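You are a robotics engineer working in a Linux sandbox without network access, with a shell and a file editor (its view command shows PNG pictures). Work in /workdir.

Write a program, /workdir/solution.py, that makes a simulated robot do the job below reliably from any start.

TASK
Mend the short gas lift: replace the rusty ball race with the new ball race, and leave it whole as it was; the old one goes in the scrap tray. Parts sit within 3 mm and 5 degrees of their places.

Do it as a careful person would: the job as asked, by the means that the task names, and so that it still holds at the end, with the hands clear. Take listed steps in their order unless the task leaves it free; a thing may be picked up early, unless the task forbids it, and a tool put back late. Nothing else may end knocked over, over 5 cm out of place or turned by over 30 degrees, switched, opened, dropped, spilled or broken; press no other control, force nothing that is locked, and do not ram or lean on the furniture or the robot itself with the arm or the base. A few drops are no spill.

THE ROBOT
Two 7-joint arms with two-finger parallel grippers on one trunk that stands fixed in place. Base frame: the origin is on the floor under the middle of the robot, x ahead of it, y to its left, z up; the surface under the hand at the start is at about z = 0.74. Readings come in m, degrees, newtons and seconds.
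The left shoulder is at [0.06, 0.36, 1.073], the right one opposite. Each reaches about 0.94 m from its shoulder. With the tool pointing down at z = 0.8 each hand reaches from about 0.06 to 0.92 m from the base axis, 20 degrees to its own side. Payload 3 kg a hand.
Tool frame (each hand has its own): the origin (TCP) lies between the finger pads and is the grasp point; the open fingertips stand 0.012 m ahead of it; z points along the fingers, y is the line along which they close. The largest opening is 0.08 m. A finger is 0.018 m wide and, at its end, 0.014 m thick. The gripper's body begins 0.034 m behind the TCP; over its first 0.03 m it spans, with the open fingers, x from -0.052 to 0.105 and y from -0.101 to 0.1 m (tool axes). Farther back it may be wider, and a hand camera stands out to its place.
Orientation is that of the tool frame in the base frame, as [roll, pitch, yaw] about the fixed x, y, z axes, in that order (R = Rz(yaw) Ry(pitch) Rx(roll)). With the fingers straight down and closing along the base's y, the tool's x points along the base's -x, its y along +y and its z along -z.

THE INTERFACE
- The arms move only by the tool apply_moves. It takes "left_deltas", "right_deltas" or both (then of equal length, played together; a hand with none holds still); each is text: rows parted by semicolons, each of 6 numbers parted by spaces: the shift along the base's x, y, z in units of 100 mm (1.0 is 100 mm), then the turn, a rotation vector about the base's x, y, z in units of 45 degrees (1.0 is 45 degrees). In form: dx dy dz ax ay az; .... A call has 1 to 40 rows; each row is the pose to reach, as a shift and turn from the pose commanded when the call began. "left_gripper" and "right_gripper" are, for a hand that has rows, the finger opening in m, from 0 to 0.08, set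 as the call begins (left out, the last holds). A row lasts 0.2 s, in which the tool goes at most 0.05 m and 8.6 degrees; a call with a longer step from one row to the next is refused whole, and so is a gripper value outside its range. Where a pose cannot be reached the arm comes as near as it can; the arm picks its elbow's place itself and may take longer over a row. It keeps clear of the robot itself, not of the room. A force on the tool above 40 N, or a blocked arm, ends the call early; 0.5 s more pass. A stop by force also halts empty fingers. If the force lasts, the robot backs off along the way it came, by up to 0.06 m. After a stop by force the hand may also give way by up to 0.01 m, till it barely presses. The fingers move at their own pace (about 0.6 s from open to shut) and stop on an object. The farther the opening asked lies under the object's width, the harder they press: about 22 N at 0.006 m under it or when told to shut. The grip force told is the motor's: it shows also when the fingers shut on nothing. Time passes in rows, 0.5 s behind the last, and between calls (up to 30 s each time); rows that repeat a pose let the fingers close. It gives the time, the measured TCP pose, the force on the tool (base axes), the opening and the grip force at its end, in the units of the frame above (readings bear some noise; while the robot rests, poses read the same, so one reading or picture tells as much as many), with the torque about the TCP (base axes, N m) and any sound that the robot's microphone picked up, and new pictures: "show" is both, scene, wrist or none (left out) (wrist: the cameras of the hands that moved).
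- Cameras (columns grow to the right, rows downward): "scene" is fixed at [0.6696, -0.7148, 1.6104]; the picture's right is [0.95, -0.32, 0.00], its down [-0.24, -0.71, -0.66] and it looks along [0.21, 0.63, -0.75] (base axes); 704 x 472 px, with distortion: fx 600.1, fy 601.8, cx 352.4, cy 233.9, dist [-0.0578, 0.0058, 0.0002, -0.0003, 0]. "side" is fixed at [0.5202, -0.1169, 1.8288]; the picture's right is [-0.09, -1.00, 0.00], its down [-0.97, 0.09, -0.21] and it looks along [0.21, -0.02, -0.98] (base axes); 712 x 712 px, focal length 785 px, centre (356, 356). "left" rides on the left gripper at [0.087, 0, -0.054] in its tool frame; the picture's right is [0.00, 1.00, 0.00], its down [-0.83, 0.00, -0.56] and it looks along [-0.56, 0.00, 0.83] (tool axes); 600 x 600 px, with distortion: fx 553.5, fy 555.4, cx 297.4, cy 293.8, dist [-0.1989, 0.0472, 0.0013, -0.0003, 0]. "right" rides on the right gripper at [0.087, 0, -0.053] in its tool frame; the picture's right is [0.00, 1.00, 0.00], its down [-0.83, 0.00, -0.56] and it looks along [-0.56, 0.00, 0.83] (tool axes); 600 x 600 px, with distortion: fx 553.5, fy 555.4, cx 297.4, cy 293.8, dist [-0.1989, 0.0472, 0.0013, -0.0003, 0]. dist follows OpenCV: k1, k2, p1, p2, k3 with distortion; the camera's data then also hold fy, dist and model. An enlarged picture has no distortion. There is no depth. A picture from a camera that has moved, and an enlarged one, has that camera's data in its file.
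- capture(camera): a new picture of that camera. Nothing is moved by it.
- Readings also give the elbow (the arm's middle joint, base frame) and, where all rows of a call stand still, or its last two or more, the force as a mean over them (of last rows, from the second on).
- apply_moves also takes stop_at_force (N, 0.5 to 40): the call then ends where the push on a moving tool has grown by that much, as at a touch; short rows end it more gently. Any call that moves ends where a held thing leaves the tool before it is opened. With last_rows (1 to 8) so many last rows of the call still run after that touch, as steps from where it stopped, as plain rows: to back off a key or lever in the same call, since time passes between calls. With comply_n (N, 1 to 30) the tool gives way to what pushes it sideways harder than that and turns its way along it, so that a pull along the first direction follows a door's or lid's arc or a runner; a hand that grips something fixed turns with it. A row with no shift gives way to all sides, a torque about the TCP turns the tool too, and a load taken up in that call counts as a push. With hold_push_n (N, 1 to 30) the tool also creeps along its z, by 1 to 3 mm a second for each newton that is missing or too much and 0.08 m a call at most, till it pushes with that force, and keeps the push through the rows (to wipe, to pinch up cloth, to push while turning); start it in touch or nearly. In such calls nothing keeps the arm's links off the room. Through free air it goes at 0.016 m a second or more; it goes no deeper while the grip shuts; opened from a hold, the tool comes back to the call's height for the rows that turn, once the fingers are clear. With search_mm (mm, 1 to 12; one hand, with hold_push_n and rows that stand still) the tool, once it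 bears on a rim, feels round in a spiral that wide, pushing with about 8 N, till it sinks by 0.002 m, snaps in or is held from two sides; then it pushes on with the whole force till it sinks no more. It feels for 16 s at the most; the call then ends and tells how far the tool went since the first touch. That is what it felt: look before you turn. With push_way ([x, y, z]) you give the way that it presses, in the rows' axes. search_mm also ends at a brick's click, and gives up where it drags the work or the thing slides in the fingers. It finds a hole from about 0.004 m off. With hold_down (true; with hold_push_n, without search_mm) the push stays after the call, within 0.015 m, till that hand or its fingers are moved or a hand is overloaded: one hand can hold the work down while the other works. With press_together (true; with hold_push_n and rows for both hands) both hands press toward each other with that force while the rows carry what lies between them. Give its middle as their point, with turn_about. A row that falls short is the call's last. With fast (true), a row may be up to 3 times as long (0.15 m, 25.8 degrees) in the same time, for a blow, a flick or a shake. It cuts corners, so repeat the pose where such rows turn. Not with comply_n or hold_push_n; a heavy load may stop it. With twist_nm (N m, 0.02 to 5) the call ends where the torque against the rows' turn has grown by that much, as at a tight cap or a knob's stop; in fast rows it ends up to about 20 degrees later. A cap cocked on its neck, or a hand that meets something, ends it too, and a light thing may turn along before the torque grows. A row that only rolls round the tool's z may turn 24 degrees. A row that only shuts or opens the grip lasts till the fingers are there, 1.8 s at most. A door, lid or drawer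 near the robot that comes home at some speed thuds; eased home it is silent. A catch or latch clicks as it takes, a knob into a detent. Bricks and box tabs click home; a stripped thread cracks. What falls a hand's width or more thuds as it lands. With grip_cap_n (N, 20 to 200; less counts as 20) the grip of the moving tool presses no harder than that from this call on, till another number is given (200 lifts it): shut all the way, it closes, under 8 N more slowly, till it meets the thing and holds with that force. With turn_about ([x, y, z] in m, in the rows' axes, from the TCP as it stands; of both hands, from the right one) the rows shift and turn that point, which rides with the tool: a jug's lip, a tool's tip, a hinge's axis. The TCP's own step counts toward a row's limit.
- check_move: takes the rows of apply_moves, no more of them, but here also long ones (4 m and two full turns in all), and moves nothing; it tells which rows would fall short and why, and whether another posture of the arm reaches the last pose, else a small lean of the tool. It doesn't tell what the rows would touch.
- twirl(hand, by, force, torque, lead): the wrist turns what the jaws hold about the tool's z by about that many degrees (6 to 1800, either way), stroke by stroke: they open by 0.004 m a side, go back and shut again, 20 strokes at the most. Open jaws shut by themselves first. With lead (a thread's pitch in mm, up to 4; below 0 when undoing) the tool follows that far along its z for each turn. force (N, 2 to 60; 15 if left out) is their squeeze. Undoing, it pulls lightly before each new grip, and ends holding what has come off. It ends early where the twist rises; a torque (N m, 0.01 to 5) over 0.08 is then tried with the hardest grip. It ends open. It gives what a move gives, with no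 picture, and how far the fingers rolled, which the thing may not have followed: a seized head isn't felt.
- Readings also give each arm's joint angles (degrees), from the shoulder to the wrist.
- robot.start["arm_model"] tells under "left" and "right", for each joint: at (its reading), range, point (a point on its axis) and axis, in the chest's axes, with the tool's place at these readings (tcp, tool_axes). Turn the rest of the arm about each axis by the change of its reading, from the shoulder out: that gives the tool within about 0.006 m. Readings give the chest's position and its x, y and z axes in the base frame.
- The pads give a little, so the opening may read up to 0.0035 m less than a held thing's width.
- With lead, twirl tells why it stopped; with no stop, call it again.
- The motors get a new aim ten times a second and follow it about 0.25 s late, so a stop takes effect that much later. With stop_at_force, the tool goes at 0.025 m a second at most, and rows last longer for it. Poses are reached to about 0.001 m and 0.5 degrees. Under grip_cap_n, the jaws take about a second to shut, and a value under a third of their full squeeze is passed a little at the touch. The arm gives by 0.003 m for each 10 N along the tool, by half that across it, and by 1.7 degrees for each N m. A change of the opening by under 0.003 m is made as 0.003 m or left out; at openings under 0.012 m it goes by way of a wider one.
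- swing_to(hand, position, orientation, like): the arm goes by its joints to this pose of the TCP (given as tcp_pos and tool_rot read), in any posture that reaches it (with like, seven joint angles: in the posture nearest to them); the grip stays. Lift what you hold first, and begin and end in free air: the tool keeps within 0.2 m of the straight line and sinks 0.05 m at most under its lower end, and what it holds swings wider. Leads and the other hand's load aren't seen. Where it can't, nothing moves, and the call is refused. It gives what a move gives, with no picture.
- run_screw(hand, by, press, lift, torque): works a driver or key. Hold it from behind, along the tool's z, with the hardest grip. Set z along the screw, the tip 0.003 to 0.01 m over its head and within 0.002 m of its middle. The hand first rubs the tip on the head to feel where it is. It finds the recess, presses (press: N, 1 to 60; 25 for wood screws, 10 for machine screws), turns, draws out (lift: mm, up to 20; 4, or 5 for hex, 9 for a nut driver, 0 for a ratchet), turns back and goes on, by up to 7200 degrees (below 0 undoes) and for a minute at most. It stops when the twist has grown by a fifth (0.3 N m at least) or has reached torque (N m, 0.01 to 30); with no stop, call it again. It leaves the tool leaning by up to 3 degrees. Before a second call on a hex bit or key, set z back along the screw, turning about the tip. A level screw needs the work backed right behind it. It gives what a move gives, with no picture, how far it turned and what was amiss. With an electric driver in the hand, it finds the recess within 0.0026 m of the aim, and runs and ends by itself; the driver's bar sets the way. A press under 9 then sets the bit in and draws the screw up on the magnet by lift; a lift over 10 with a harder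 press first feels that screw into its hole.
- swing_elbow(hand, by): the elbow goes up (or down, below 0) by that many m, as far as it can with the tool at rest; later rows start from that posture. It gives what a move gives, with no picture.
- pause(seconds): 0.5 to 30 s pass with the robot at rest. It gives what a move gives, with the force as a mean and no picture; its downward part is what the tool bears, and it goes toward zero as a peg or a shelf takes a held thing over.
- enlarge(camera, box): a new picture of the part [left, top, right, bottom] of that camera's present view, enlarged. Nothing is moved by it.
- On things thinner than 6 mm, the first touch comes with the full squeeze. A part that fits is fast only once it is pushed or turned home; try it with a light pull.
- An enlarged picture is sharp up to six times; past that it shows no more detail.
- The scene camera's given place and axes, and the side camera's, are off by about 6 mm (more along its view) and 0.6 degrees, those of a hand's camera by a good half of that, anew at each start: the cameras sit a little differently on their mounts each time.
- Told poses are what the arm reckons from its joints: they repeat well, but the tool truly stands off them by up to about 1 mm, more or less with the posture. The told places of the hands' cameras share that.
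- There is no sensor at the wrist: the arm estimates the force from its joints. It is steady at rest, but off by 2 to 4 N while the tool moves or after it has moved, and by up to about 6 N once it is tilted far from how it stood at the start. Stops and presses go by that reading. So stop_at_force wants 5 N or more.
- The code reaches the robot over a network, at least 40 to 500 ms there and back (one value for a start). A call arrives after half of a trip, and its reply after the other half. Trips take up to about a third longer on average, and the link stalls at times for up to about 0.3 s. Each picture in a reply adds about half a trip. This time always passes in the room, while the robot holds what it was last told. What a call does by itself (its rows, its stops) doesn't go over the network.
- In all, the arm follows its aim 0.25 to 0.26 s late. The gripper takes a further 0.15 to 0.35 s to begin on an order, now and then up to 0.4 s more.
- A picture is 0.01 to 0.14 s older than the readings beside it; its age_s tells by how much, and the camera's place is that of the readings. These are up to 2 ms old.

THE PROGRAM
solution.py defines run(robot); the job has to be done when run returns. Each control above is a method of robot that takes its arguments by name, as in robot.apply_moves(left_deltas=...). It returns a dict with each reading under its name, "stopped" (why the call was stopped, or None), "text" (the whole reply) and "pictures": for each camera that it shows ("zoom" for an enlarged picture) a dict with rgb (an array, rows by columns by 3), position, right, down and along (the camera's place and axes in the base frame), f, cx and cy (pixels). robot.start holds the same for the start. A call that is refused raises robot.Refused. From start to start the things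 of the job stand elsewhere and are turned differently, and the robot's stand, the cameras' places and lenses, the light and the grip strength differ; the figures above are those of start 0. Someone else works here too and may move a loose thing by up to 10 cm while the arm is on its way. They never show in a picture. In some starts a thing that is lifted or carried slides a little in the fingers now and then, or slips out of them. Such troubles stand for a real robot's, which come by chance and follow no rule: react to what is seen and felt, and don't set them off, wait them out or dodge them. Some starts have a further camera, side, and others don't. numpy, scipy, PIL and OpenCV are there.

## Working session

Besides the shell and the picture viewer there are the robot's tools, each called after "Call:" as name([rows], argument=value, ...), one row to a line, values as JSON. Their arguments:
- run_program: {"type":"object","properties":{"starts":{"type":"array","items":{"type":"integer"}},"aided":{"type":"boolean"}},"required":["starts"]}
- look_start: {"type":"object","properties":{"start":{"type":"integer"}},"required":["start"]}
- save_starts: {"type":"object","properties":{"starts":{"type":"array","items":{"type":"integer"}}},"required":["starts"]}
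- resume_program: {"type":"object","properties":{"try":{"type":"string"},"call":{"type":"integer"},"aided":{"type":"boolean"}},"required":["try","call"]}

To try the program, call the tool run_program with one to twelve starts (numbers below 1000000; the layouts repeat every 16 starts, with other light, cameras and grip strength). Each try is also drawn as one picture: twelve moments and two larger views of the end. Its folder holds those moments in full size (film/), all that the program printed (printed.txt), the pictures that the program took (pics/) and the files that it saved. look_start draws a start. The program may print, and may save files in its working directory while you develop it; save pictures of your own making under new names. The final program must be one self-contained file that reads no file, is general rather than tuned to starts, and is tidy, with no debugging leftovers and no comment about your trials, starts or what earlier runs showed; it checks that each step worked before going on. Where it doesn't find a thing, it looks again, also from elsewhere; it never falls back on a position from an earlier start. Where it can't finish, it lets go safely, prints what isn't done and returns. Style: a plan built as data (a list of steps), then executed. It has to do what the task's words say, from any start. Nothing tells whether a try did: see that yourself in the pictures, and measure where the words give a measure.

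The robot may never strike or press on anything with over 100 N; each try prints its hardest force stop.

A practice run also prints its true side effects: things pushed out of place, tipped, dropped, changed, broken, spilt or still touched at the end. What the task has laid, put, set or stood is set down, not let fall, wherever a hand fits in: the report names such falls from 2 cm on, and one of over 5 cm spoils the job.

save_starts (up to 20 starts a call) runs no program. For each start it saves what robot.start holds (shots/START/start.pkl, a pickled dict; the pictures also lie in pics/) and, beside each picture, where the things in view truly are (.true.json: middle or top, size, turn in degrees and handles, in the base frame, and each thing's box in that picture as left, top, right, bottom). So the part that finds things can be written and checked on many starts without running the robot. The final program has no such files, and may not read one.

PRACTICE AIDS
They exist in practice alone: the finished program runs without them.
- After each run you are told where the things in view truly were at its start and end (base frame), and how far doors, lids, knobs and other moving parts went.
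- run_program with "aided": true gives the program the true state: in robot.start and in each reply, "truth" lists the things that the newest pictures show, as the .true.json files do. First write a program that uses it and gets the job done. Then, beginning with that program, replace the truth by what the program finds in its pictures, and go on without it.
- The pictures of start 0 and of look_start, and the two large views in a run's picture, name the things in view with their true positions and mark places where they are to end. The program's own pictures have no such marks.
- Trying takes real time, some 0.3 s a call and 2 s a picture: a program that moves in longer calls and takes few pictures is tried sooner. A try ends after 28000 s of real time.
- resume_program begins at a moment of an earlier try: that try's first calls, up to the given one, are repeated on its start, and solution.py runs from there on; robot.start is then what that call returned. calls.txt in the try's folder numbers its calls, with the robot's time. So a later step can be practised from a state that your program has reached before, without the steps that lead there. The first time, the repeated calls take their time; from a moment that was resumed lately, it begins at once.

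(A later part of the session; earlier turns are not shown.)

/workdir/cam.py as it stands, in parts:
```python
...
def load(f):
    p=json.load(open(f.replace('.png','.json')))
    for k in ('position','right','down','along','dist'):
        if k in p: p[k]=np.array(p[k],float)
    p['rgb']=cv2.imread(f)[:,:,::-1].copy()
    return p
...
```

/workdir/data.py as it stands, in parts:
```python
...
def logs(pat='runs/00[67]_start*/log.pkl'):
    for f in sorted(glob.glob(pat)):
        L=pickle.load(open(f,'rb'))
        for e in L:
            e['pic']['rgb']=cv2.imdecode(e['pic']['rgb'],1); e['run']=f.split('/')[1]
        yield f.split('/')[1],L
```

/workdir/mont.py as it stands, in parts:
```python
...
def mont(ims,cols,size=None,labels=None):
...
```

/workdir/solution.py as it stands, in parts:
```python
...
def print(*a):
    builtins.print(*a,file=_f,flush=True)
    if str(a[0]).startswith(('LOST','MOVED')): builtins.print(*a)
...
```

```bash
cd /workdir && cat aided1.py && cat t4.py && cat data.py && cat dbg.py && cat cam.py && cat mont.py
```

```text
import numpy as np, cv2, pickle
from scipy.spatial.transform import Rotation as Rot
np.set_printoptions(suppress=True,linewidth=200,precision=4)
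UP=np.array([0,0,1.])
def R_of(rpy): return Rot.from_euler('xyz', rpy, degrees=True)
def down(yaw=0, tilt=0):
    return Rot.from_euler('z', yaw, degrees=True)*Rot.from_euler('y', -tilt, degrees=True)*R_of([180,0,180])
LOG=[]
import builtins
_f=open('log.txt','w')
def print(*a):
    builtins.print(*a,file=_f,flush=True)
    if str(a[0]).startswith(('LOST','MOVED')): builtins.print(*a)
class Lost(Exception): pass
class Arm:
    def __init__(s, robot, side):
        s.robot=robot; s.side=side; s.r=robot.start
        s.p=np.array(robot.start[side+'_tcp_pos']); s.R=R_of(robot.start[side+'_tool_rot'])
        s.home=np.array([0.45,0.36 if side=='left' else -0.40,1.15]); s.sh=np.array([0.06,0.36 if side=='left' else -0.36,1.073]); s.holding=False
    def get(s,k): return np.array(s.r[s.side+'_'+k])
    def go(s,p=None,R=None,grip=None,step=0.035,hold=0,tag='',**kw):
        p=s.p if p is None else np.array(p,float); R=s.R if R is None else R
        d=p-s.p; rv=(R*s.R.inv()).as_rotvec(degrees=True)
        n=max(1,int(np.ceil(max(np.linalg.norm(d)/step,np.linalg.norm(rv)/8))))
        fr=[(i+1)/n for i in range(n)]+[1]*hold
        rows='; '.join(' '.join('%.5f'%v for v in np.r_[d*f*10,rv*f/45]) for f in fr)
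        a={s.side+'_deltas':rows}
        if grip is not None: a[s.side+'_gripper']=float(grip)
        s.r=s.robot.apply_moves(**a,**kw)
        p0=s.p; s.p=p; s.R=R
        m=s.get('tcp_pos')
        if s.r['stopped'] and np.linalg.norm(d)>1e-6:
            u=d/np.linalg.norm(d); s.p=p0+u*((m-p0)@u)
        if np.linalg.norm(m-s.p)>0.004 and not tag.startswith('pull'): s.p=m; s.R=R_of(s.get('tool_rot'))
        extra={k:v for k,v in s.r.items() if not k.startswith(('left_','right_','chest','right joints','left joints')) and k not in('text','t','truth','pictures','stopped')}
        print('%6.1f'%s.r['t'],s.side[0],tag,p,'e',(m-p)*1000,'F',s.get('contact_force'),'w',s.get('grip_width'),s.get('finger_force'),(s.r['stopped'] or '')[:110],extra or '')
        if s.holding and s.get('grip_width')<0.015:
            print('LOST'); s.holding=False; raise Lost()
        return s.r
    def look(s,P,half,label):
        base=s.robot.start['pictures'][s.side]
        R0=R_of(s.robot.start[s.side+'_tool_rot']); p0=np.array(s.robot.start[s.side+'_tcp_pos'])
        q=R0.apply(s.R.inv().apply(np.array(P)-s.p))+p0
        u,v=proj(base,q); d=(q-base['position'])@base['along']
        half=int(np.clip(base['f']*half/d,50,300))
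        u=int(np.clip(u,half,600-half)); v=int(np.clip(v,half,600-half))
        r=s.robot.enlarge(camera=s.side,box=[u-half,v-half,u+half,v+half]) if half<300 else s.robot.capture(camera=s.side)
        pic=r['pictures'].get('zoom') or r['pictures'][s.side]
        pic=dict(pic); pic['rgb']=cv2.imencode('.png',pic['rgb'])[1]
        LOG.append(dict(label=label,side=s.side,pic=pic,truth=r['truth'],tcp=s.get('tcp_pos'),rot=s.get('tool_rot'),w=float(s.get('grip_width')),t=s.r['t'],P=np.array(P)))
        return r
def proj(pic,P):
    d=np.array(P)-pic['position']; x=d@pic['right']/(d@pic['along']); y=d@pic['down']/(d@pic['along'])
    k=pic.get('dist',np.zeros(5)); r2=x*x+y*y; g=1+k[0]*r2+k[1]*r2*r2
    return np.array([pic['cx']+pic['f']*x*g,pic['cy']+pic.get('fy',pic['f'])*y*g])
def thing(r,name,near=None):
    c=[o for o in r['truth'] if o['name']==name]
    if not c: return None
    pos=lambda o:np.array(o.get('centre',o.get('top')))
    if near is not None: c.sort(key=lambda o:np.linalg.norm(pos(o)-near))
    o=dict(c[0]); o['p']=pos(o); return o
PARTS={'cap':('retaining cap',0.022,0.015,0.913,0.0135),'top':('thrust washer',0.027,0.007,0.905,0.0135),'tube':('outer tube',0.05,0.106,0.799,0.100),
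 'upper':('thrust washer',0.027,0.007,0.894,0.0135),'rusty':('rusty ball race',0.026,0.008,0.886,0.0137),'new':('ball race',0.026,0.008,0.886,0.0137)}
def radial(a,p): return np.degrees(np.arctan2(p[1]-a.sh[1],p[0]-a.sh[0]))
def wrist_dist(a,p,R):
    z=R.apply([0,0,1]); c=p-0.207*z; d=a.sh-c; ax=d@z; rad=np.linalg.norm(d-ax*z)
    return np.hypot(ax,rad-0.088)
def tilt_for(a,pts):
    for t in range(0,24,2):
        if all(wrist_dist(a,np.array(p),down(y,t))<0.705 for p,y in pts): return t
    return 22
def run(robot):
    try: job(robot)
    except Lost:
        robot.pause(seconds=3)
        for c in ('scene','side'):
            r=robot.capture(camera=c)
            for o in r['truth']: print('   ',o['name'],o.get('centre'),o.get('tilt'))
    finally: pickle.dump(LOG,open('log.pkl','wb'))
def job(robot):
    R=Arm(robot,'right'); L=Arm(robot,'left')
    g=thing(robot.start,'outer tube')['p']*[1,1,0]
    where={'new':thing(robot.start,'ball race')['p']-[0,0,0.004]}
    L.go(L.home,down(0)); 
    spots={'cap':[0.64,g[1]-0.20],'top':[0.64,g[1]-0.26],'upper':[0.64,g[1]-0.32],'tube':[0.78,g[1]-0.33]}
    def hover(a,p,Rr,z=0.975,grip=None):
        z=max(z,0.975)
        if a.p[2]<z-0.001: a.go([a.p[0],a.p[1],z],tag='up')
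        a.go([p[0],p[1],max(z,min(a.p[2],1.05))],Rr,tag='over',grip=grip)
    def take(a,k,foot,yaw,tilt,onrod):
        name,D,H,_,gz=PARTS[k]; gz+=0.009*np.sin(np.radians(tilt))*0.6*(k!='tube')
        Rr=down(yaw,tilt)
        hover(a,foot,Rr,grip=min(0.08,D+(0.02 if onrod or k!='new' else 0.012)))
        for it in range(4):
            a.go(foot+UP*(max(gz,H)+(0.04 if not onrod else max(0.04,0.955-foot[2]-gz))),tag='look')
            r=a.look(foot+UP*H/2,0.3,('wide',k,onrod))
            o=thing(r,name,foot+UP*H/2)
            if o is None or np.linalg.norm(o['p'][:2]-foot[:2])>0.02:
                if o is None: o=thing(robot.capture(camera='side'),name,foot+UP*H/2)
                print('MOVED',k,foot,o['p']); foot=o['p']-UP*H/2; hover(a,foot,Rr); continue
            a.look(foot+UP*H*(0.5 if k!='tube' else 1),D*1.0,('near',k,onrod)); break
        if not onrod: foot=np.r_[o['p'][:2],o['p'][2]-H/2]; print('   part',k,o['p'],o['tilt'])
        a.go(foot+UP*(gz+0.012),tag='approach',step=0.02)
        a.go(foot+UP*gz,stop_at_force=8,step=0.004,tag='down')
        a.go(grip=0,hold=4,tag='close')
        a.holding=True
        a.look(a.p+UP*(H-gz)*(0.5 if k!='tube' else 1),0.036,('gripped',k,onrod))
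        if k=='cap' and onrod:
            for i in range(14):
                r=a.go(a.p+UP*0.0015,tag='pull')
                if 'heard' in r: break
        if onrod: a.go([a.p[0],a.p[1],0.924+gz+0.016],step=0.008,tag='off')
        else: a.go(a.p+UP*0.03,step=0.01,tag='lift')
        r=a.look(a.p+UP*(H-gz)*(0.5 if k!='tube' else 1),0.036,('held',k,onrod)); rel(a,r,k,gz)
        return gz
    def rel(a,r,k,gz):
        name,D,H,_,_=PARTS[k]
        o=thing(r,name,a.p+UP*(H/2-gz))
        if o: print('   REL',k,(o['p']-UP*H/2+UP*gz-a.get('tcp_pos'))*1000,'tilt',o['tilt']); return o['p']-UP*H/2-a.get('tcp_pos')
        return -UP*gz
    def put(a,k,foot,yaw,tilt,gz):
        name,D,H,_,_=PARTS[k]
        hover(a,foot,down(yaw,tilt),z=0.924+gz+0.016)
        a.go(foot+UP*(gz+0.02),tag='lower')
        r=a.look(a.p+UP*(H-gz)*(0.5 if k!='tube' else 1),0.036,('held2',k,False)); rel(a,r,k,gz)
        a.go(foot+UP*(gz-0.004),stop_at_force=6,step=0.004,tag='set')
        a.holding=False
        a.go(grip=min(0.08,D+0.014),hold=2,tag='open')
        a.go(a.p+UP*0.04,step=0.015,tag='rise')
    def fit(a,k,yaw,tilt,gz):
        name,D,H,seat,_=PARTS[k]
        hover(a,g,down(yaw,tilt),z=0.924+gz+0.016)
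        a.go(g+UP*(0.924+gz+0.016),tag='above')
        r=a.look(g+UP*(0.935 if k!='tube' else 1.045),0.036,('held3',k,True)); off=rel(a,r,k,gz)
        if k=='tube': a.go(g-off*[1,1,0]+UP*(seat+gz+0.03),stop_at_force=10,step=0.005,tag='thread')
        else: a.go(g-off*[1,1,0]+UP*(0.924+gz+0.004),step=0.005,tag='align')
        a.go([a.p[0],a.p[1],seat+gz-0.003],stop_at_force=10,step=0.003,tag='seat')
        if k=='cap':
            for i in range(10):
                r=a.go(a.p-UP*0.0015,tag='pull in')
                if 'heard' in r or a.get('contact_force')[2]>30: break
            a.go(a.get('tcp_pos'),tag='relax')
        a.holding=False
        a.go(grip=min(0.08,D+0.02),hold=2,tag='open')
        a.go(g+UP*0.965,step=0.015,tag='rise')
        r=a.look(g+UP*0.91,0.04,('fitted',k,True)); o=thing(r,name,g+UP*(seat+H/2)); print('   FITTED',k,o and (o['p']-g-UP*(seat+H/2))*1000,o and o['tilt'])
    for k in ('cap','top','tube','upper'):
        name,D,H,seat,gz=PARTS[k]; s=np.r_[spots[k],0.74]
        y=radial(R,g)*0.5; t=tilt_for(R,[(g+UP*(0.94+gz),y),(g+UP*0.98,y),(s+UP*gz,0)])
        print('== take',k,y,t)
        gz=take(R,k,g+UP*seat,y,t,True); put(R,k,s,0,t,gz); where[k]=s
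    R.go([R.p[0],R.p[1],1.0]); R.go(R.home,down(0))
    tr=thing(robot.capture(camera='side'),'scrap tray')['p']; tr[2]=0.744
    y=radial(L,g); y2=radial(L,tr) if tr[1]-g[1]>0.15 else -60; t=tilt_for(L,[(g+UP*0.98,y),(tr,y2)])
    print('== rusty',y,y2,t)
    gz=take(L,'rusty',g+UP*0.886,y,t,True)
    tr2=thing(robot.capture(camera='side'),'scrap tray')['p']; tr2[2]=0.744; print('tray',tr,tr2)
    put(L,'rusty',tr2,y2,t,gz); L.look(tr2,0.3,('tray','rusty',False))
    L.go([L.p[0],L.p[1],1.0]); L.go(L.home,down(0))
    for k in ('new','upper','tube','top','cap'):
        name,D,H,seat,gz=PARTS[k]; s=where[k]; y=radial(R,g)*0.5; y2=0
        if k=='new':
            o=thing(robot.capture(camera='side'),name); print('new',s,o['p']); s=o['p']-UP*0.004
            pins=np.array([[g[0]+dx,g[1]+dy] for dx in (0.038,0.098,0.158,0.218) for dy in (-0.135,-0.195)])
            def score(yy):
                c,sn=np.cos(np.radians(yy)),np.sin(np.radians(yy)); d=pins-s[:2]; a_=np.abs(d@[c,sn]); b_=np.abs(d@[-sn,c])
                cl=np.hypot(np.maximum(a_-0.009,0),np.maximum(np.abs(b_-0.024)-0.011,0)).min()-0.004
                d=g[:2]-s[:2]; a_=d@[c,sn]; b_=abs(d@[-sn,c]); c2=np.hypot(max(abs(a_+0.02)-0.08,0),max(b_-0.1,0))-0.015
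                return min(cl,0.004)*1000*10+min(c2,0.02)*5000-abs(yy-radial(R,s))*0.1
            y2=max(range(-80,90,5),key=score)
        t=tilt_for(R,[(g+UP*(0.94+gz),y),(g+UP*0.98,y),(s+UP*gz,y2),(s*[1,1,0]+UP*0.98,y2)])
        print('== fit',k,y2,y,t)
        gz=take(R,k,s,y2,t,False); fit(R,k,y,t,gz)
    R.go([R.p[0],R.p[1],1.0]); R.go(R.home,down(0))
from data import *
from dbg import *
np.set_printoptions(suppress=True,precision=2,linewidth=150)
def calib(e):
    R=Rotation.from_euler('xyz',e['rot'],degrees=True).as_matrix(); v=View(e['pic'])
    P,D=pad_outline(e['w']); P=P@R.T+e['tcp']; D=D@R.T
    d,s=best_fit(v,lambda p:(P+(p@R.T)[:,None],np.repeat(D[None],len(p),0),np.ones((len(p),len(P)))),[0,0,0],[0.011]*3)
    return -d,s
SH={'top':WASHER,'upper':WASHER,'new':RACE,'rusty':RACE,'cap':CAP,'tube':TUBE}
SEAT={'top':.9085,'upper':.8975,'rusty':.890,'cap':.9205,'tube':.852}
errs={}
for run,L in logs('runs/00[678]_*/log.pkl'):
  g=np.array([o['centre'] for e in L for o in e['truth'] if o['name']=='outer tube'][0])*[1,1,0]
  for side in('right','left'):
    es=[e for e in L if e['side']==side]
    cs=[calib(e) for e in es if (e['label'][0]=='wide' and e['w']<0.05 and e['label'][2]) or e['label'][0]=='f' or e['label'][0]=='tray']
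    if not cs: continue
    C=np.array([c[0] for c in cs]); c=np.median(C,0)
    if np.ptp(C,axis=0).max()>0.001: print(run,side,c*1000,'spread',np.ptp(C,axis=0)*1000,np.array([c[1] for c in cs]))
    for e in es:
        k=e['label']; R=Rotation.from_euler('xyz',e['rot'],degrees=True).as_matrix(); v=View(e['pic'],R@c); todo=[]
        if k[0]=='cap': todo=[('cap',CAP,g+UP*SEAT['cap'])]
        elif k[0]=='near' and k[2]:
            todo=[(k[1],SH[k[1]],g+UP*SEAT[k[1]])]+([('rod',ROD,g+UP*.923)] if k[1]!='cap' else [])
        elif k[0]=='held3' and k[1]!='tube': todo=[('rod2',ROD,g+UP*.923)]
        elif k[0]=='near' and not(k[1]=='new' and run[-2:]=='11'):
            m=e['P'].copy(); m[2]=0.74+SH[k[1]].height/2 if k[1]!='new' else 0.752; todo=[('table'+k[1],SH[k[1]],m)]
        if k[0]=='held3':
            sh=SH[k[1]]; o=min((o for o in e['truth'] if 'centre' in o),key=lambda o:np.linalg.norm(np.array(o['centre'])-e['tcp']))
            m2,a,s=locate(v,sh,e['tcp']-UP*(0.01 if k[1]!='tube' else 0.047),shift=(.004,.002,.005),lean=0.3)
            errs.setdefault('held'+k[1],[]).append(np.r_[(m2-o['centre'])@R*1000,np.degrees(np.arccos(a[2]))-o['tilt'],s])
        for n,sh,m in todo:
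            m2,a,s=locate(v,sh,m); errs.setdefault(n,[]).append(np.r_[(m2-m)@R*1000,s])
for k,r in errs.items(): r=np.array(r); print(k,len(r),'med',np.median(r,0),'std',r.std(0),'minscore',r[:,-1].min().round(2))
import pickle,glob,cv2,numpy as np
def logs(pat='runs/00[67]_start*/log.pkl'):
    for f in sorted(glob.glob(pat)):
        L=pickle.load(open(f,'rb'))
        for e in L:
            e['pic']['rgb']=cv2.imdecode(e['pic']['rgb'],1); e['run']=f.split('/')[1]
        yield f.split('/')[1],L
from vis import *
def draw(view,pts,w,col=(0,255,0),im=None):
    if im is None: im=(255*(view.rgb[:,:,::-1]/255.)**0.7).astype(np.uint8).copy()
    for (u,v),k in zip(view.pixels(pts),w):
        if k>0: cv2.circle(im,(int(round(u*4)),int(round(v*4))),5,col,-1,cv2.LINE_AA,2)
    return im
def drawfit(view,shape,m,a,im=None):
    p,t,w=shape.outline(view.eye,m[None],a[None]); return draw(view,p[0],w[0],im=im)
import json,cv2,numpy as np
def load(f):
    p=json.load(open(f.replace('.png','.json')))
    for k in ('position','right','down','along','dist'):
        if k in p: p[k]=np.array(p[k],float)
    p['rgb']=cv2.imread(f)[:,:,::-1].copy()
    return p
def proj(pic,P):
    d=np.array(P)-pic['position']; z=d@pic['along']; x=d@pic['right']/z; y=d@pic['down']/z
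    k=pic.get('dist',np.zeros(5)); r2=x*x+y*y; g=1+k[0]*r2+k[1]*r2*r2
    xd=x*g+2*k[2]*x*y+k[3]*(r2+2*x*x); yd=y*g+k[2]*(r2+2*y*y)+2*k[3]*x*y
    return np.stack([pic['cx']+pic['f']*xd,pic['cy']+pic.get('fy',pic['f'])*yd],-1)
def rect(pic,o,ex,ey,nx,ny):
    i,j=np.meshgrid(np.arange(nx),np.arange(ny))
    P=np.array(o)+i[...,None]*np.array(ex)+j[...,None]*np.array(ey)
    uv=proj(pic,P).astype(np.float32)
    return cv2.remap(pic['rgb'],uv[...,0],uv[...,1],cv2.INTER_LINEAR)
import sys,cv2,numpy as np
def mont(ims,cols,size=None,labels=None):
    if size: ims=[cv2.resize(i,size,interpolation=cv2.INTER_AREA) for i in ims]
    h=max(i.shape[0] for i in ims); w=max(i.shape[1] for i in ims)
    rows=(len(ims)+cols-1)//cols
    M=np.zeros((rows*h,cols*w,3),np.uint8)
    for k,i in enumerate(ims):
        r,c=divmod(k,cols); M[r*h:r*h+i.shape[0],c*w:c*w+i.shape[1]]=i
        if labels: cv2.putText(M,str(labels[k]),(c*w+4,r*h+18),0,0.6,(0,255,255),2)
    return M
if __name__=='__main__':
    out,cols,w=sys.argv[1],int(sys.argv[2]),int(sys.argv[3]); fs=sys.argv[4:]
    ims=[cv2.imread(f) for f in fs]
    ims=[cv2.resize(i,(w,int(i.shape[0]*w/i.shape[1])),interpolation=cv2.INTER_AREA) for i in ims]
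    cv2.imwrite(out,mont(ims,cols,None,[f.replace('/pics','').replace('.png','')[-22:] for f in fs]))
```

View /workdir/start0/pics/000_scene.png

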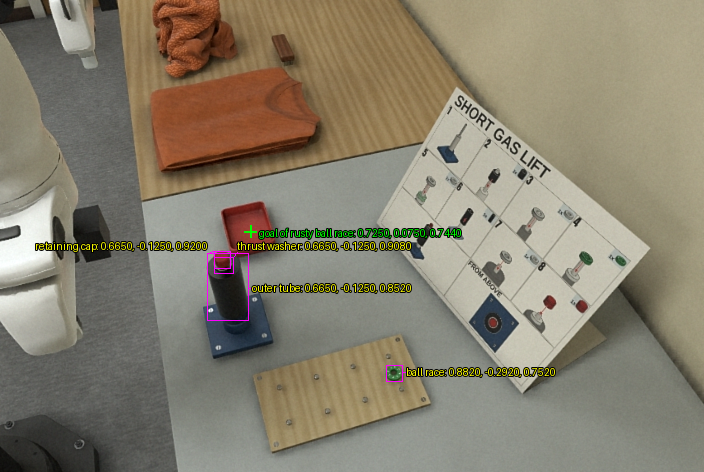

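View /workdir/start0/pics/000_side.png

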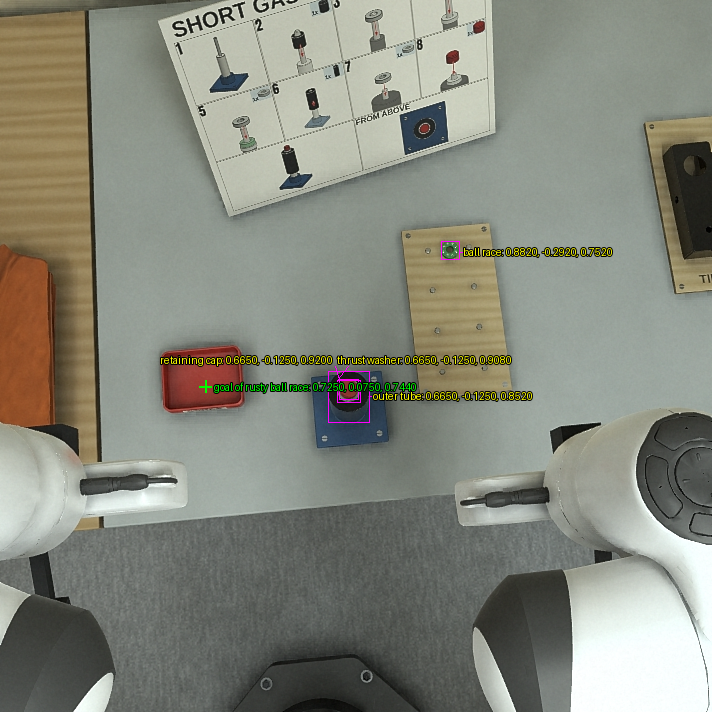

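```bash
cd /workdir && cat solution.py && ls runs runs/008* | head -80 && ls shots/0 shots/0/* && cat t5.py && python3 - <<'E'
import pickle,glob
for s in range(16):
    d=pickle.load(open(f'shots/{s}/start.pkl','rb'))
    print(s,list(d['pictures']),d['left_tcp_pos'],d['right_tcp_pos'],d['chest position'])
print(d.keys()); print(d['arm_model'])
E
```

```text
import numpy as np, cv2, pickle
from scipy.spatial.transform import Rotation as Rot
np.set_printoptions(suppress=True,linewidth=200,precision=4)
UP=np.array([0,0,1.])
def R_of(rpy): return Rot.from_euler('xyz', rpy, degrees=True)
def down(yaw=0, tilt=0):
    return Rot.from_euler('z', yaw, degrees=True)*Rot.from_euler('y', -tilt, degrees=True)*R_of([180,0,180])
LOG=[]
import builtins
_f=open('log.txt','w')
def print(*a):
    builtins.print(*a,file=_f,flush=True)
    if str(a[0]).startswith(('LOST','MOVED')): builtins.print(*a)
class Lost(Exception): pass
class Arm:
    def __init__(s, robot, side):
        s.robot=robot; s.side=side; s.r=robot.start
        s.p=np.array(robot.start[side+'_tcp_pos']); s.R=R_of(robot.start[side+'_tool_rot'])
        s.home=np.array([0.45,0.36 if side=='left' else -0.40,1.15]); s.sh=np.array([0.06,0.36 if side=='left' else -0.36,1.073]); s.holding=False
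    def get(s,k): return np.array(s.r[s.side+'_'+k])
    def go(s,p=None,R=None,grip=None,step=0.035,hold=0,tag='',**kw):
        p=s.p if p is None else np.array(p,float); R=s.R if R is None else R
        d=p-s.p; rv=(R*s.R.inv()).as_rotvec(degrees=True)
        n=max(1,int(np.ceil(max(np.linalg.norm(d)/step,np.linalg.norm(rv)/8))))
        fr=[(i+1)/n for i in range(n)]+[1]*hold
        rows='; '.join(' '.join('%.5f'%v for v in np.r_[d*f*10,rv*f/45]) for f in fr)
        a={s.side+'_deltas':rows}
        if grip is not None: a[s.side+'_gripper']=float(grip)
        s.r=s.robot.apply_moves(**a,**kw)
        p0=s.p; s.p=p; s.R=R
        m=s.get('tcp_pos')
        if s.r['stopped'] and np.linalg.norm(d)>1e-6:
            u=d/np.linalg.norm(d); s.p=p0+u*((m-p0)@u)
        if np.linalg.norm(m-s.p)>0.004 and not tag.startswith('pull'): s.p=m; s.R=R_of(s.get('tool_rot'))
        extra={k:v for k,v in s.r.items() if not k.startswith(('left_','right_','chest','right joints','left joints')) and k not in('text','t','truth','pictures','stopped')}
        print('%6.1f'%s.r['t'],s.side[0],tag,p,'e',(m-p)*1000,'F',s.get('contact_force'),'w',s.get('grip_width'),s.get('finger_force'),(s.r['stopped'] or '')[:110],extra or '')
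        if s.holding and s.get('grip_width')<0.015:
            print('LOST'); s.holding=False; raise Lost()
        return s.r
    def look(s,P,half,label):
        base=s.robot.start['pictures'][s.side]
        R0=R_of(s.robot.start[s.side+'_tool_rot']); p0=np.array(s.robot.start[s.side+'_tcp_pos'])
        q=R0.apply(s.R.inv().apply(np.array(P)-s.p))+p0
        u,v=proj(base,q); d=(q-base['position'])@base['along']
        half=int(np.clip(base['f']*half/d,50,300))
        u=int(np.clip(u,half,600-half)); v=int(np.clip(v,half,600-half))
        r=s.robot.enlarge(camera=s.side,box=[u-half,v-half,u+half,v+half]) if half<300 else s.robot.capture(camera=s.side)
        pic=r['pictures'].get('zoom') or r['pictures'][s.side]
        pic=dict(pic); pic['rgb']=cv2.imencode('.png',pic['rgb'])[1]
        LOG.append(dict(label=label,side=s.side,pic=pic,truth=r['truth'],tcp=s.get('tcp_pos'),rot=s.get('tool_rot'),w=float(s.get('grip_width')),t=s.r['t'],P=np.array(P)))
        return r
def proj(pic,P):
    d=np.array(P)-pic['position']; x=d@pic['right']/(d@pic['along']); y=d@pic['down']/(d@pic['along'])
    k=pic.get('dist',np.zeros(5)); r2=x*x+y*y; g=1+k[0]*r2+k[1]*r2*r2
    return np.array([pic['cx']+pic['f']*x*g,pic['cy']+pic.get('fy',pic['f'])*y*g])
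def run(robot):
    R=Arm(robot,'right'); L=Arm(robot,'left')
    g=np.array([o['centre'] for o in robot.start['truth'] if o['name']=='outer tube'][0])*[1,1,0]
    def snap(a,box,label):
        r=robot.enlarge(camera=a.side,box=box)
        pic=dict(r['pictures']['zoom']); pic['rgb']=cv2.imencode('.png',pic['rgb'])[1]
        LOG.append(dict(label=label,side=a.side,pic=pic,truth=r['truth'],tcp=a.get('tcp_pos'),rot=a.get('tool_rot'),w=float(a.get('grip_width')),t=a.r['t'],q=a.get('joint angles')))
    L.go(L.home,down(0)); R.go(R.home,down(0))
    for a in (R,L):
        s=1 if a is L else -1
        for k,w in enumerate((0.08,0.04,0.02)):
            a.go([0.56,g[1]+s*(0.02+0.13*k),1.08],down(0),grip=w,hold=2)
            snap(a,[0,0,600,600],('survey',w))
            if w==0.08: snap(a,[0,390,200,590],('fl',w)); snap(a,[400,390,600,590],('fr',w))
            else: snap(a,[110,220,490,600],('f',w))
        for yaw in (-50,0,50):
            a.go(g+[0,0,0.975],down(yaw-s*20,10),grip=0.04,hold=1); a.look(g+UP*0.92,0.03,('cap',yaw))
        a.go(a.home,down(0))
    pickle.dump(LOG,open('log.pkl','wb'))
runs:
002_start0
003_start0
004_start0
005_start0
006_start0
007_start1
007_start11
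007_start13
007_start2
007_start3
007_start4
007_start5
007_start8
008_start10
008_start12
008_start14
008_start15
008_start16
008_start6
008_start7
008_start9

runs/008_start10:
calls.txt
film
film.png
log.pkl
log.txt
pics
printed.txt
solution.py

runs/008_start12:
calls.txt
film
film.png
log.pkl
log.txt
pics
printed.txt
solution.py

runs/008_start14:
calls.txt
film
film.png
log.pkl
log.txt
pics
printed.txt
solution.py

runs/008_start15:
calls.txt
film
film.png
log.pkl
log.txt
pics
printed.txt
solution.py

runs/008_start16:
calls.txt
film
film.png
log.pkl
log.txt
pics
printed.txt
solution.py

runs/008_start6:
calls.txt
film
film.png
log.pkl
log.txt
pics
shots/0/start.pkl

shots/0:
pics
start.pkl

shots/0/pics:
000_left.json
000_left.png
000_left.true.json
000_right.json
000_right.png
000_right.true.json
000_scene.json
000_scene.png
000_scene.true.json
000_side.json
000_side.png
000_side.true.json
from dbg import *
import pickle,json
np.set_printoptions(suppress=True,precision=2,linewidth=150)
out={}
for s in range(16):
    d=pickle.load(open(f'shots/{s}/start.pkl','rb')); th=json.load(open(f'shots/{s}/pics/000_side.true.json'))['things']
    T={o['name']:np.array(o.get('centre',o.get('top'))) for o in th}; g=T['outer tube']*[1,1,0]
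    pts={'table':g+[0.02,-0.08,.74],'plate':g+[-0.04,0,.752],'cap':g+[0,0,.928],'tube':g+[0,0,.87],'board':g+[0.07,-0.21,.748],'floor':g+[-0.15,0,.74]}
    if 'scrap tray' in T: pts['tray']=T['scrap tray']
    for c in('right','side','scene','left'):
        v=View(d['pictures'][c]); im=cv2.medianBlur(v.rgb,5)
        for k,p in pts.items():
            u,w=v.pixels(p).round().astype(int)
            if 0<=u<im.shape[1] and 0<=w<im.shape[0]:
                r,gg,b=im[w,u].astype(float)+8; out.setdefault(k,[]).append([np.log(r/gg),np.log(b/gg),(r+gg+b)/3-8])
from data import *
for run,L in logs():
    for e in L:
        if e['label'][0]=='near' and e['label'][1] in('new','rusty','top','cap','tube'):
            r,gg,b=np.median(e['pic']['rgb'][230:370,200:400].reshape(-1,3),0)+8; out.setdefault('n_'+e['label'][1],[]).append([np.log(r/gg),np.log(b/gg),(r+gg+b)/3-8])
for k,v in out.items(): print(k,len(v),*np.percentile(v,[10,50,90],axis=0))
0 ['scene', 'right', 'left', 'side'] [0.5545, 0.1116, 1.1625] [0.5185, -0.3018, 1.1393] [-0.0001, 0.0001, 1.0731]
1 ['scene', 'right', 'left', 'side'] [0.5714, 0.2453, 1.18] [0.5235, -0.1702, 1.1817] [0.0, 0.0, 1.073]
2 ['scene', 'right', 'left', 'side'] [0.611, 0.2942, 1.1786] [0.5568, -0.2616, 1.1826] [0.0, -0.0, 1.0728]
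3 ['scene', 'right', 'left', 'side'] [0.6268, 0.2721, 1.1943] [0.5329, -0.2108, 1.1908] [-0.0, 0.0, 1.0729]
4 ['scene', 'right', 'left', 'side'] [0.5684, 0.1717, 1.1532] [0.5484, -0.1773, 1.1477] [-0.0001, 0.0, 1.073]
5 ['scene', 'right', 'left', 'side'] [0.6126, 0.2871, 1.1667] [0.6345, -0.1654, 1.1554] [-0.0001, 0.0, 1.0729]
6 ['scene', 'right', 'left', 'side'] [0.5411, 0.156, 1.1352] [0.6145, -0.26, 1.2006] [-0.0001, -0.0001, 1.0729]
7 ['scene', 'right', 'left', 'side'] [0.6098, 0.243, 1.2033] [0.5388, -0.3411, 1.1291] [-0.0001, 0.0, 1.073]
8 ['scene', 'right', 'left', 'side'] [0.5562, 0.3073, 1.1205] [0.5834, -0.1891, 1.1775] [-0.0, 0.0001, 1.073]
9 ['scene', 'right', 'left', 'side'] [0.592, 0.2215, 1.1642] [0.5057, -0.2021, 1.1959] [-0.0, 0.0001, 1.0727]
10 ['scene', 'right', 'left', 'side'] [0.5415, 0.1238, 1.1354] [0.4469, -0.2996, 1.1457] [-0.0, 0.0001, 1.0731]
11 ['scene', 'right', 'left', 'side'] [0.6568, 0.2087, 1.1448] [0.5017, -0.2528, 1.1356] [-0.0001, -0.0001, 1.073]
12 ['scene', 'right', 'left', 'side'] [0.5168, 0.1538, 1.1159] [0.562, -0.264, 1.1535] [-0.0002, -0.0001, 1.0732]
13 ['scene', 'right', 'left', 'side'] [0.5308, 0.3234, 1.1487] [0.5433, -0.2361, 1.1215] [0.0, -0.0001, 1.073]
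14 ['scene', 'right', 'left', 'side'] [0.6483, 0.2297, 1.1986] [0.6134, -0.2677, 1.1541] [0.0, 0.0, 1.073]
15 ['scene', 'right', 'left', 'side'] [0.6083, 0.2191, 1.1069] [0.5691, -0.3105, 1.1746] [-0.0001, 0.0001, 1.073]
dict_keys(['stopped', 'text', 't', 'left_tcp_pos', 'left_tool_rot', 'left_contact_force', 'left_wrist_torque', 'left_grip_width', 'left_finger_force', 'left_joint angles', 'left_elbow', 'right_tcp_pos', 'right_tool_rot', 'right_contact_force', 'right_wrist_torque', 'right_grip_width', 'right_finger_force', 'right_joint angles', 'right_elbow', 'chest position', 'chest axes', 'pictures', 'arm_model'])
{'left': {'at': [8.3, 1.72, 6.18, 111.06, -0.19, 67.17, 14.58], 'range': [[-164.0, 164.0], [-99.0, 99.0], [-164.0, 164.0], [6.0, 174.0], [-164.0, 164.0], [-33.0, 179.0], [-209.0, 119.0]], 'point': [[0.06, 0.36, 0.0], [0.06, 0.36, 0.0], [0.0694, 0.3586, 0.3159], [0.1492, 0.338, 0.3134], [0.5229, 0.2413, 0.2408], [0.5229, 0.2413, 0.2408], [0.6082, 0.2191, 0.1339]], 'axis': [[0.0, 0.0, -1.0], [0.1444, 0.9895, 0.0], [-0.0297, 0.0043, -0.9995], [0.25, 0.9682, -0.0032], [-0.8925, 0.2318, 0.387], [0.2513, 0.9679, -0.0002], [-0.0009, 0.0005, 1.0]], 'slides': [False, False, False, False, False, False, False], 'tcp': [0.6083, 0.2191, 0.0339], 'tool_axes': [[-1.0, -0.0005, -0.0009], [-0.0005, 1.0, -0.0005], [0.0009, -0.0005, -1.0]]}, 'right': {'at': [2.15, -9.16, 3.16, 113.64, 0.52, 75.51, 5.14], 'range': [[-164.0, 164.0], [-99.0, 99.0], [-164.0, 164.0], [6.0, 174.0], [-164.0, 164.0], [-33.0, 179.0], [-209.0, 119.0]], 'point': [[0.06, -0.36, 0.0], [0.06, -0.36, 0.0], [0.0097, -0.3619, 0.312], [0.0908, -0.3543, 0.3251], [0.4816, -0.3184, 0.3089], [0.4816, -0.3184, 0.3089], [0.5692, -0.3106, 0.2019]], 'axis': [[0.0, 0.0, 1.0], [-0.0375, 0.9993, 0.0], [-0.1591, -0.006, 0.9872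], [-0.0917, 0.9957, -0.0088], [0.9643, 0.0867, -0.2503], [-0.0895, 0.996, 0.0001], [-0.0001, 0.0001, -1.0]], 'slides': [False, False, False, False, False, False, False], 'tcp': [0.5692, -0.3105, 0.1018], 'tool_axes': [[-1.0, 0.0001, 0.0001], [0.0001, 1.0, 0.0001], [-0.0001, 0.0001, -1.0]]}}
```

```bash
cd /workdir && python3 mont.py v/allscene.png 4 470 $(for s in $(seq 0 15); do echo shots/$s/pics/000_scene.png; done) && python3 - <<'E'
from data import *
from mont import mont
ims=[];lab=[]
for run,L in logs('runs/008_start[67]/log.pkl'):
    for e in L:
        if e['label'][0]=='survey': ims.append(e['pic']['rgb'][:,:,::-1].copy()); lab.append(run[-2:]+e['side']+str(e['tcp'][1]))
cv2.imwrite('v/surv.png',mont(ims,6,(320,320),lab))
E
```

```text
(no output)
```

View /workdir/v/allscene.png

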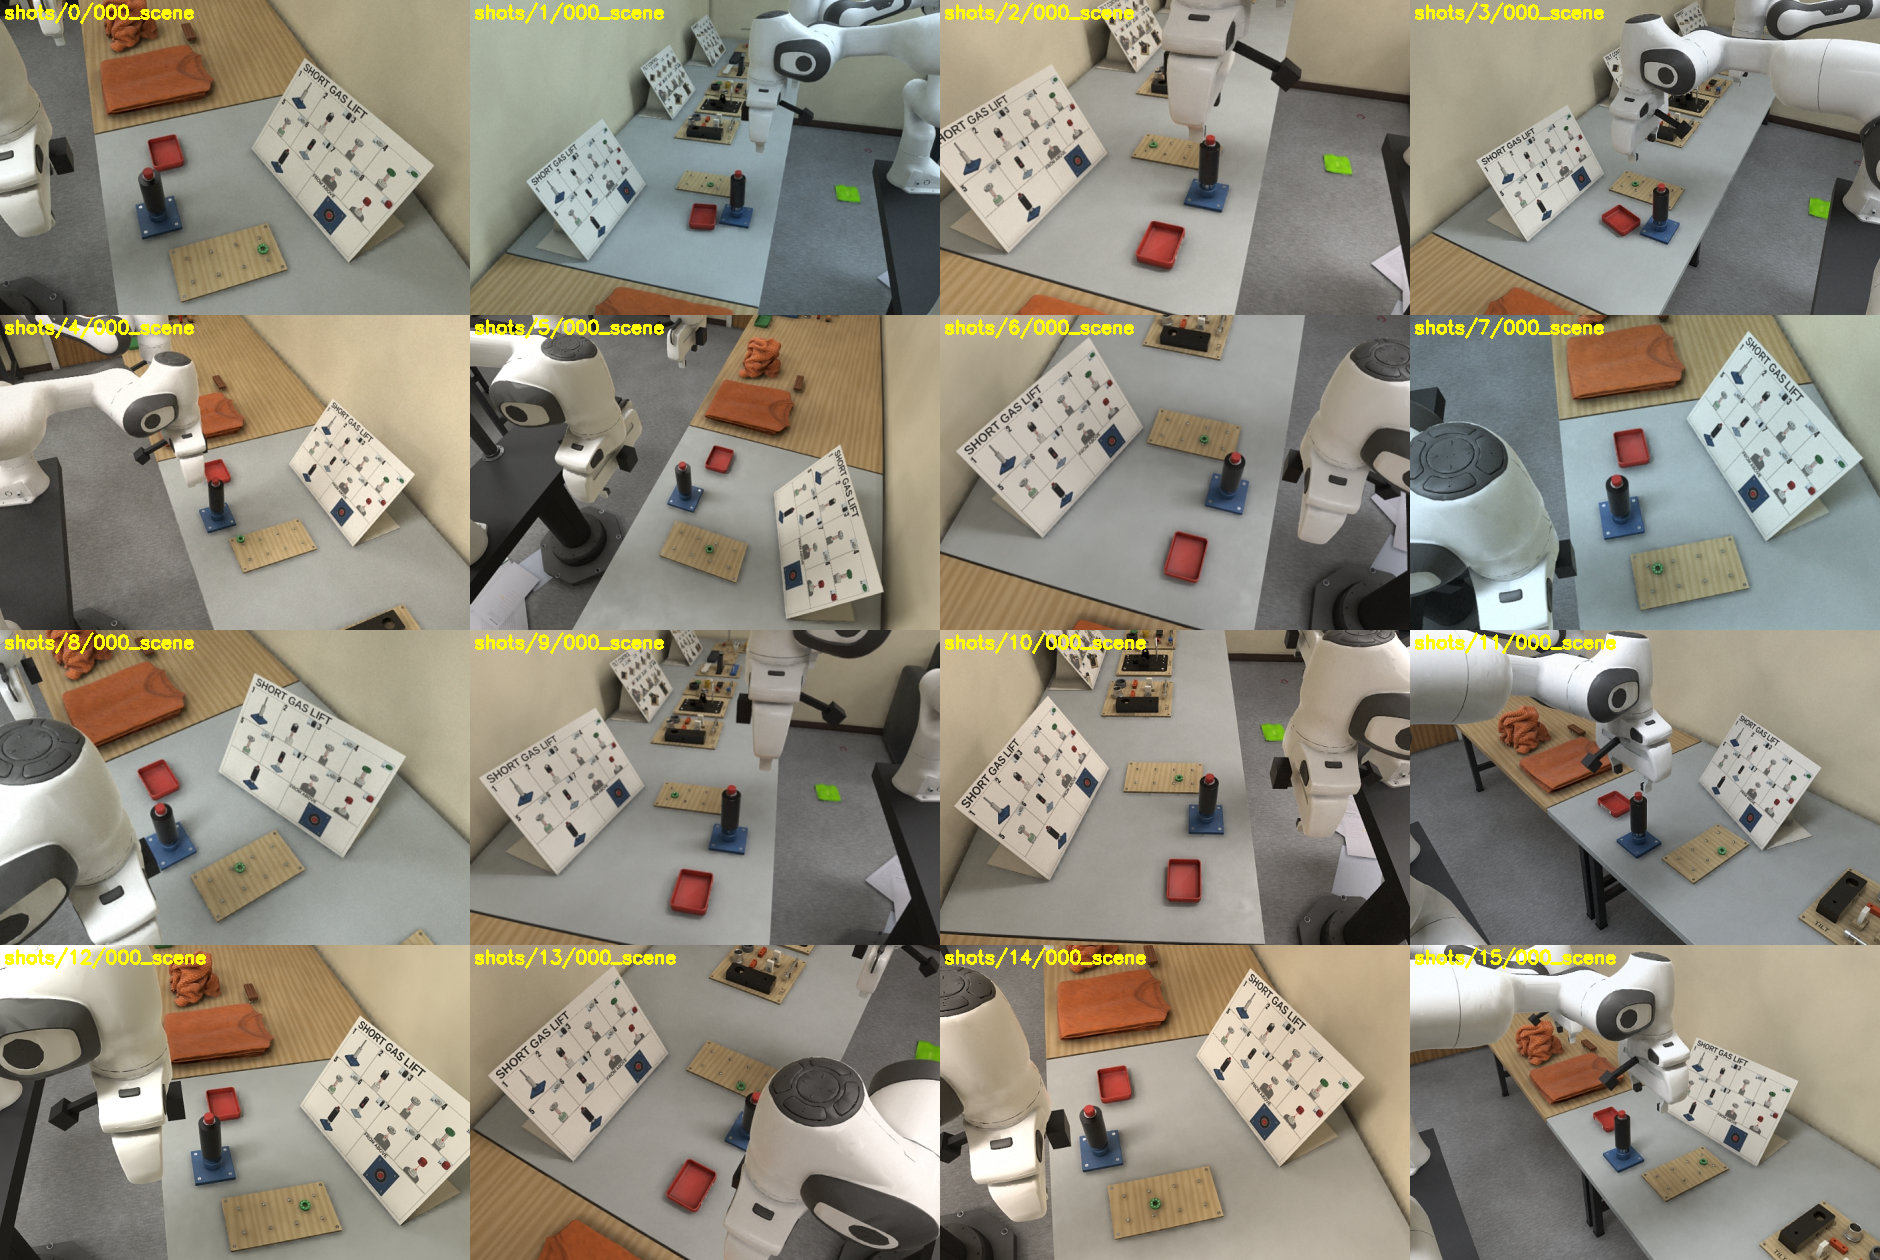

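View /workdir/v/surv.png

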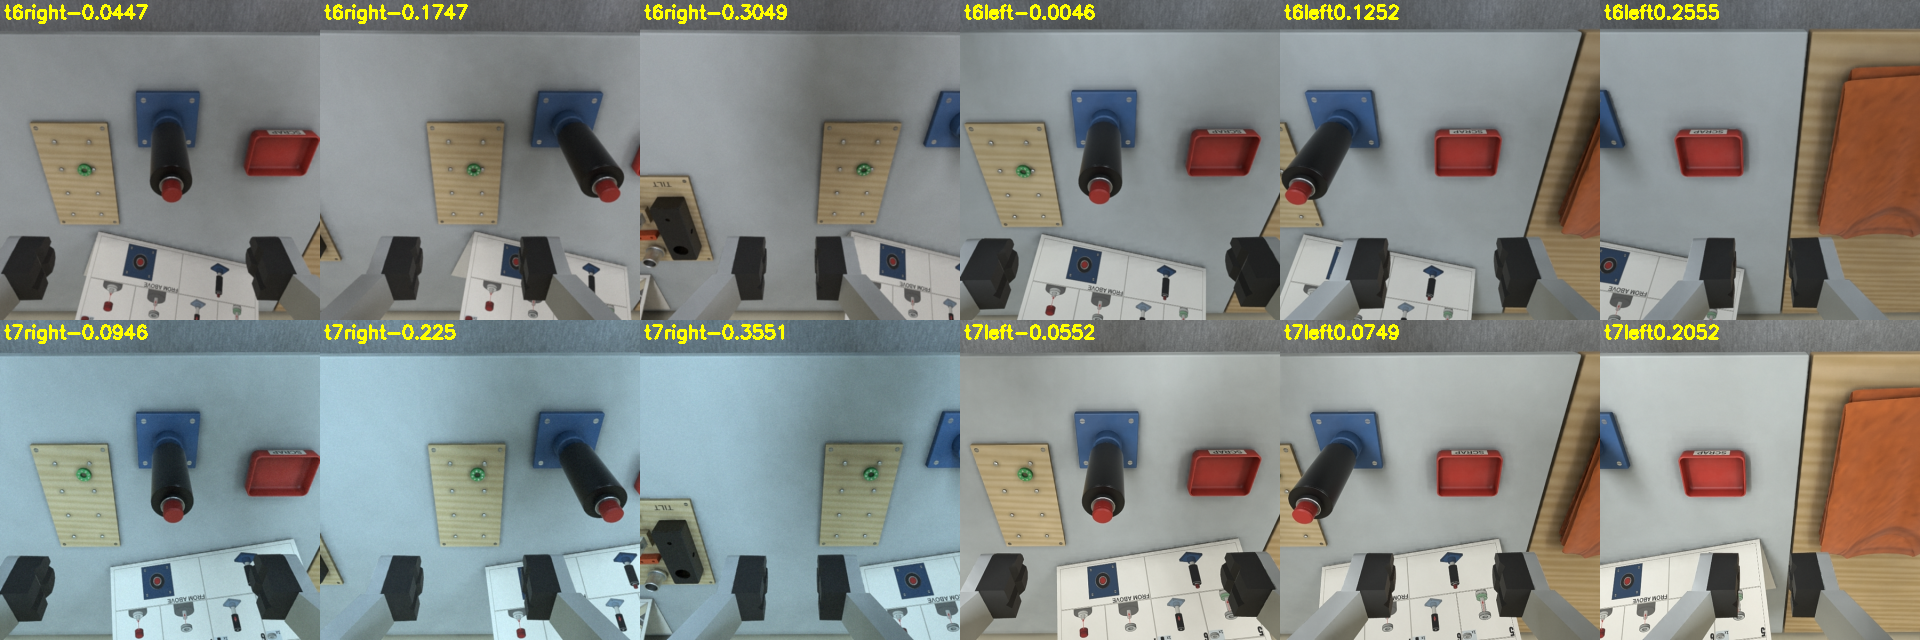

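```bash
cd /workdir && time python3 t4.py; cat > t6.py <<'E'
from data import *
from vis import *
from mont import mont
ims=[]
for run,L in logs('runs/008_start*/log.pkl'):
    S=[e for e in L if e['label'][0]=='survey']
    for e in (S[1],S[4]):
        im=cv2.GaussianBlur(np.log(e['pic']['rgb'].astype(np.float32)+20),(0,0),1.2)
        gx,gy=(cv2.Sobel(im,cv2.CV_32F,k,1-k)/8 for k in (1,0))
        g=np.sqrt((gx*gx+gy*gy).mean(2))
        print(run,np.percentile(g,[25,50,75]).round(4),np.median(g[:30]).round(4))
        ims.append(cv2.applyColorMap(np.clip(g/0.04*255,0,255).astype(np.uint8),cv2.COLORMAP_JET))
cv2.imwrite('v/a.png',mont(ims,4,(450,450)))
E
python3 t6.py
```

```text
006_start0 right [-4.86 -0.78 -2.02] spread [0.55 1.05 0.26] [0.88 0.89 0.83]
006_start0 left [-0.62 -2.05 -3.88] spread [0.05 0.27 1.52] [0.83 0.82]
007_start4 left [-3.19  0.13  6.45] spread [0.16 0.44 1.4 ] [0.7  0.68]
cap 57 med [-0.37 -0.13  0.2   0.75] std [0.47 0.64 0.49 0.05] minscore 0.61
top 9 med [ 0.16 -0.09  0.23  0.64] std [0.26 0.45 0.55 0.04] minscore 0.55
rod 35 med [ 0.22 -0.11  0.08  0.67] std [0.43 0.37 1.05 0.1 ] minscore 0.25
tube 9 med [-0.16 -0.05  0.69  0.57] std [0.26 0.3  0.45 0.02] minscore 0.53
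upper 9 med [ 0.19 -0.05  0.09  0.59] std [0.25 0.3  0.57 0.03] minscore 0.56
tablenew 7 med [ 0.14  0.04 -0.06  0.75] std [0.71 0.36 0.47 0.05] minscore 0.69
heldnew 8 med [-0.66  0.39  0.29  0.34  0.73] std [0.47 0.46 0.47 0.3  0.04] minscore 0.64
rod2 30 med [ 0.21 -0.05  0.18  0.67] std [0.45 0.4  0.65 0.06] minscore 0.53
tableupper 8 med [0.08 0.14 0.02 0.84] std [0.53 0.73 0.46 0.03] minscore 0.79
heldupper 8 med [-0.48  0.42  0.17  0.43  0.65] std [0.36 0.39 0.7  0.13 0.05] minscore 0.59
tabletube 8 med [-0.94  0.26  1.    0.6 ] std [0.49 0.52 0.54 0.02] minscore 0.56
heldtube 7 med [-0.55  0.34  0.24  0.21  0.53] std [0.39 0.36 0.6  0.43 0.02] minscore 0.52
tabletop 7 med [ 0.2   0.02 -0.12  0.85] std [0.24 0.61 0.45 0.02] minscore 0.82
heldtop 7 med [-0.71  0.31  0.12  0.26  0.65] std [0.4  0.59 0.61 0.4  0.05] minscore 0.58
tablecap 7 med [-0.48 -0.01  0.18  0.76] std [0.87 1.21 1.89 0.24] minscore 0.08
heldcap 7 med [-0.68  0.26  0.1   0.6   0.66] std [1.   0.4  0.6  5.13 0.09] minscore 0.41
rusty 8 med [-0.17 -0.25 -0.4   0.53] std [0.35 0.47 0.51 0.03] minscore 0.49
008_start10 [0.0019 0.0036 0.0115] 0.009
008_start10 [0.0016 0.0043 0.0158] 0.0093
008_start12 [0.0017 0.0033 0.0121] 0.0106
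008_start12 [0.0036 0.0067 0.0168] 0.0099
008_start14 [0.002  0.0036 0.0115] 0.0111
008_start14 [0.0018 0.0041 0.0149] 0.0097
008_start15 [0.0017 0.0033 0.0122] 0.0104
008_start15 [0.0014 0.0039 0.0149] 0.0078
008_start16 [0.0017 0.0034 0.0122] 0.0108
008_start16 [0.0015 0.0043 0.0161] 0.0098
008_start6 [0.0022 0.0039 0.0115] 0.0088
008_start6 [0.0016 0.0039 0.0152] 0.0091
008_start7 [0.003  0.0051 0.0127] 0.0102
008_start7 [0.0015 0.0041 0.016 ] 0.0099
008_start9 [0.002  0.0035 0.011 ] 0.0085
008_start9 [0.0033 0.0063 0.0172] 0.0111
real	0m39.172s
user	0m39.109s
sys	0m0.493s
```

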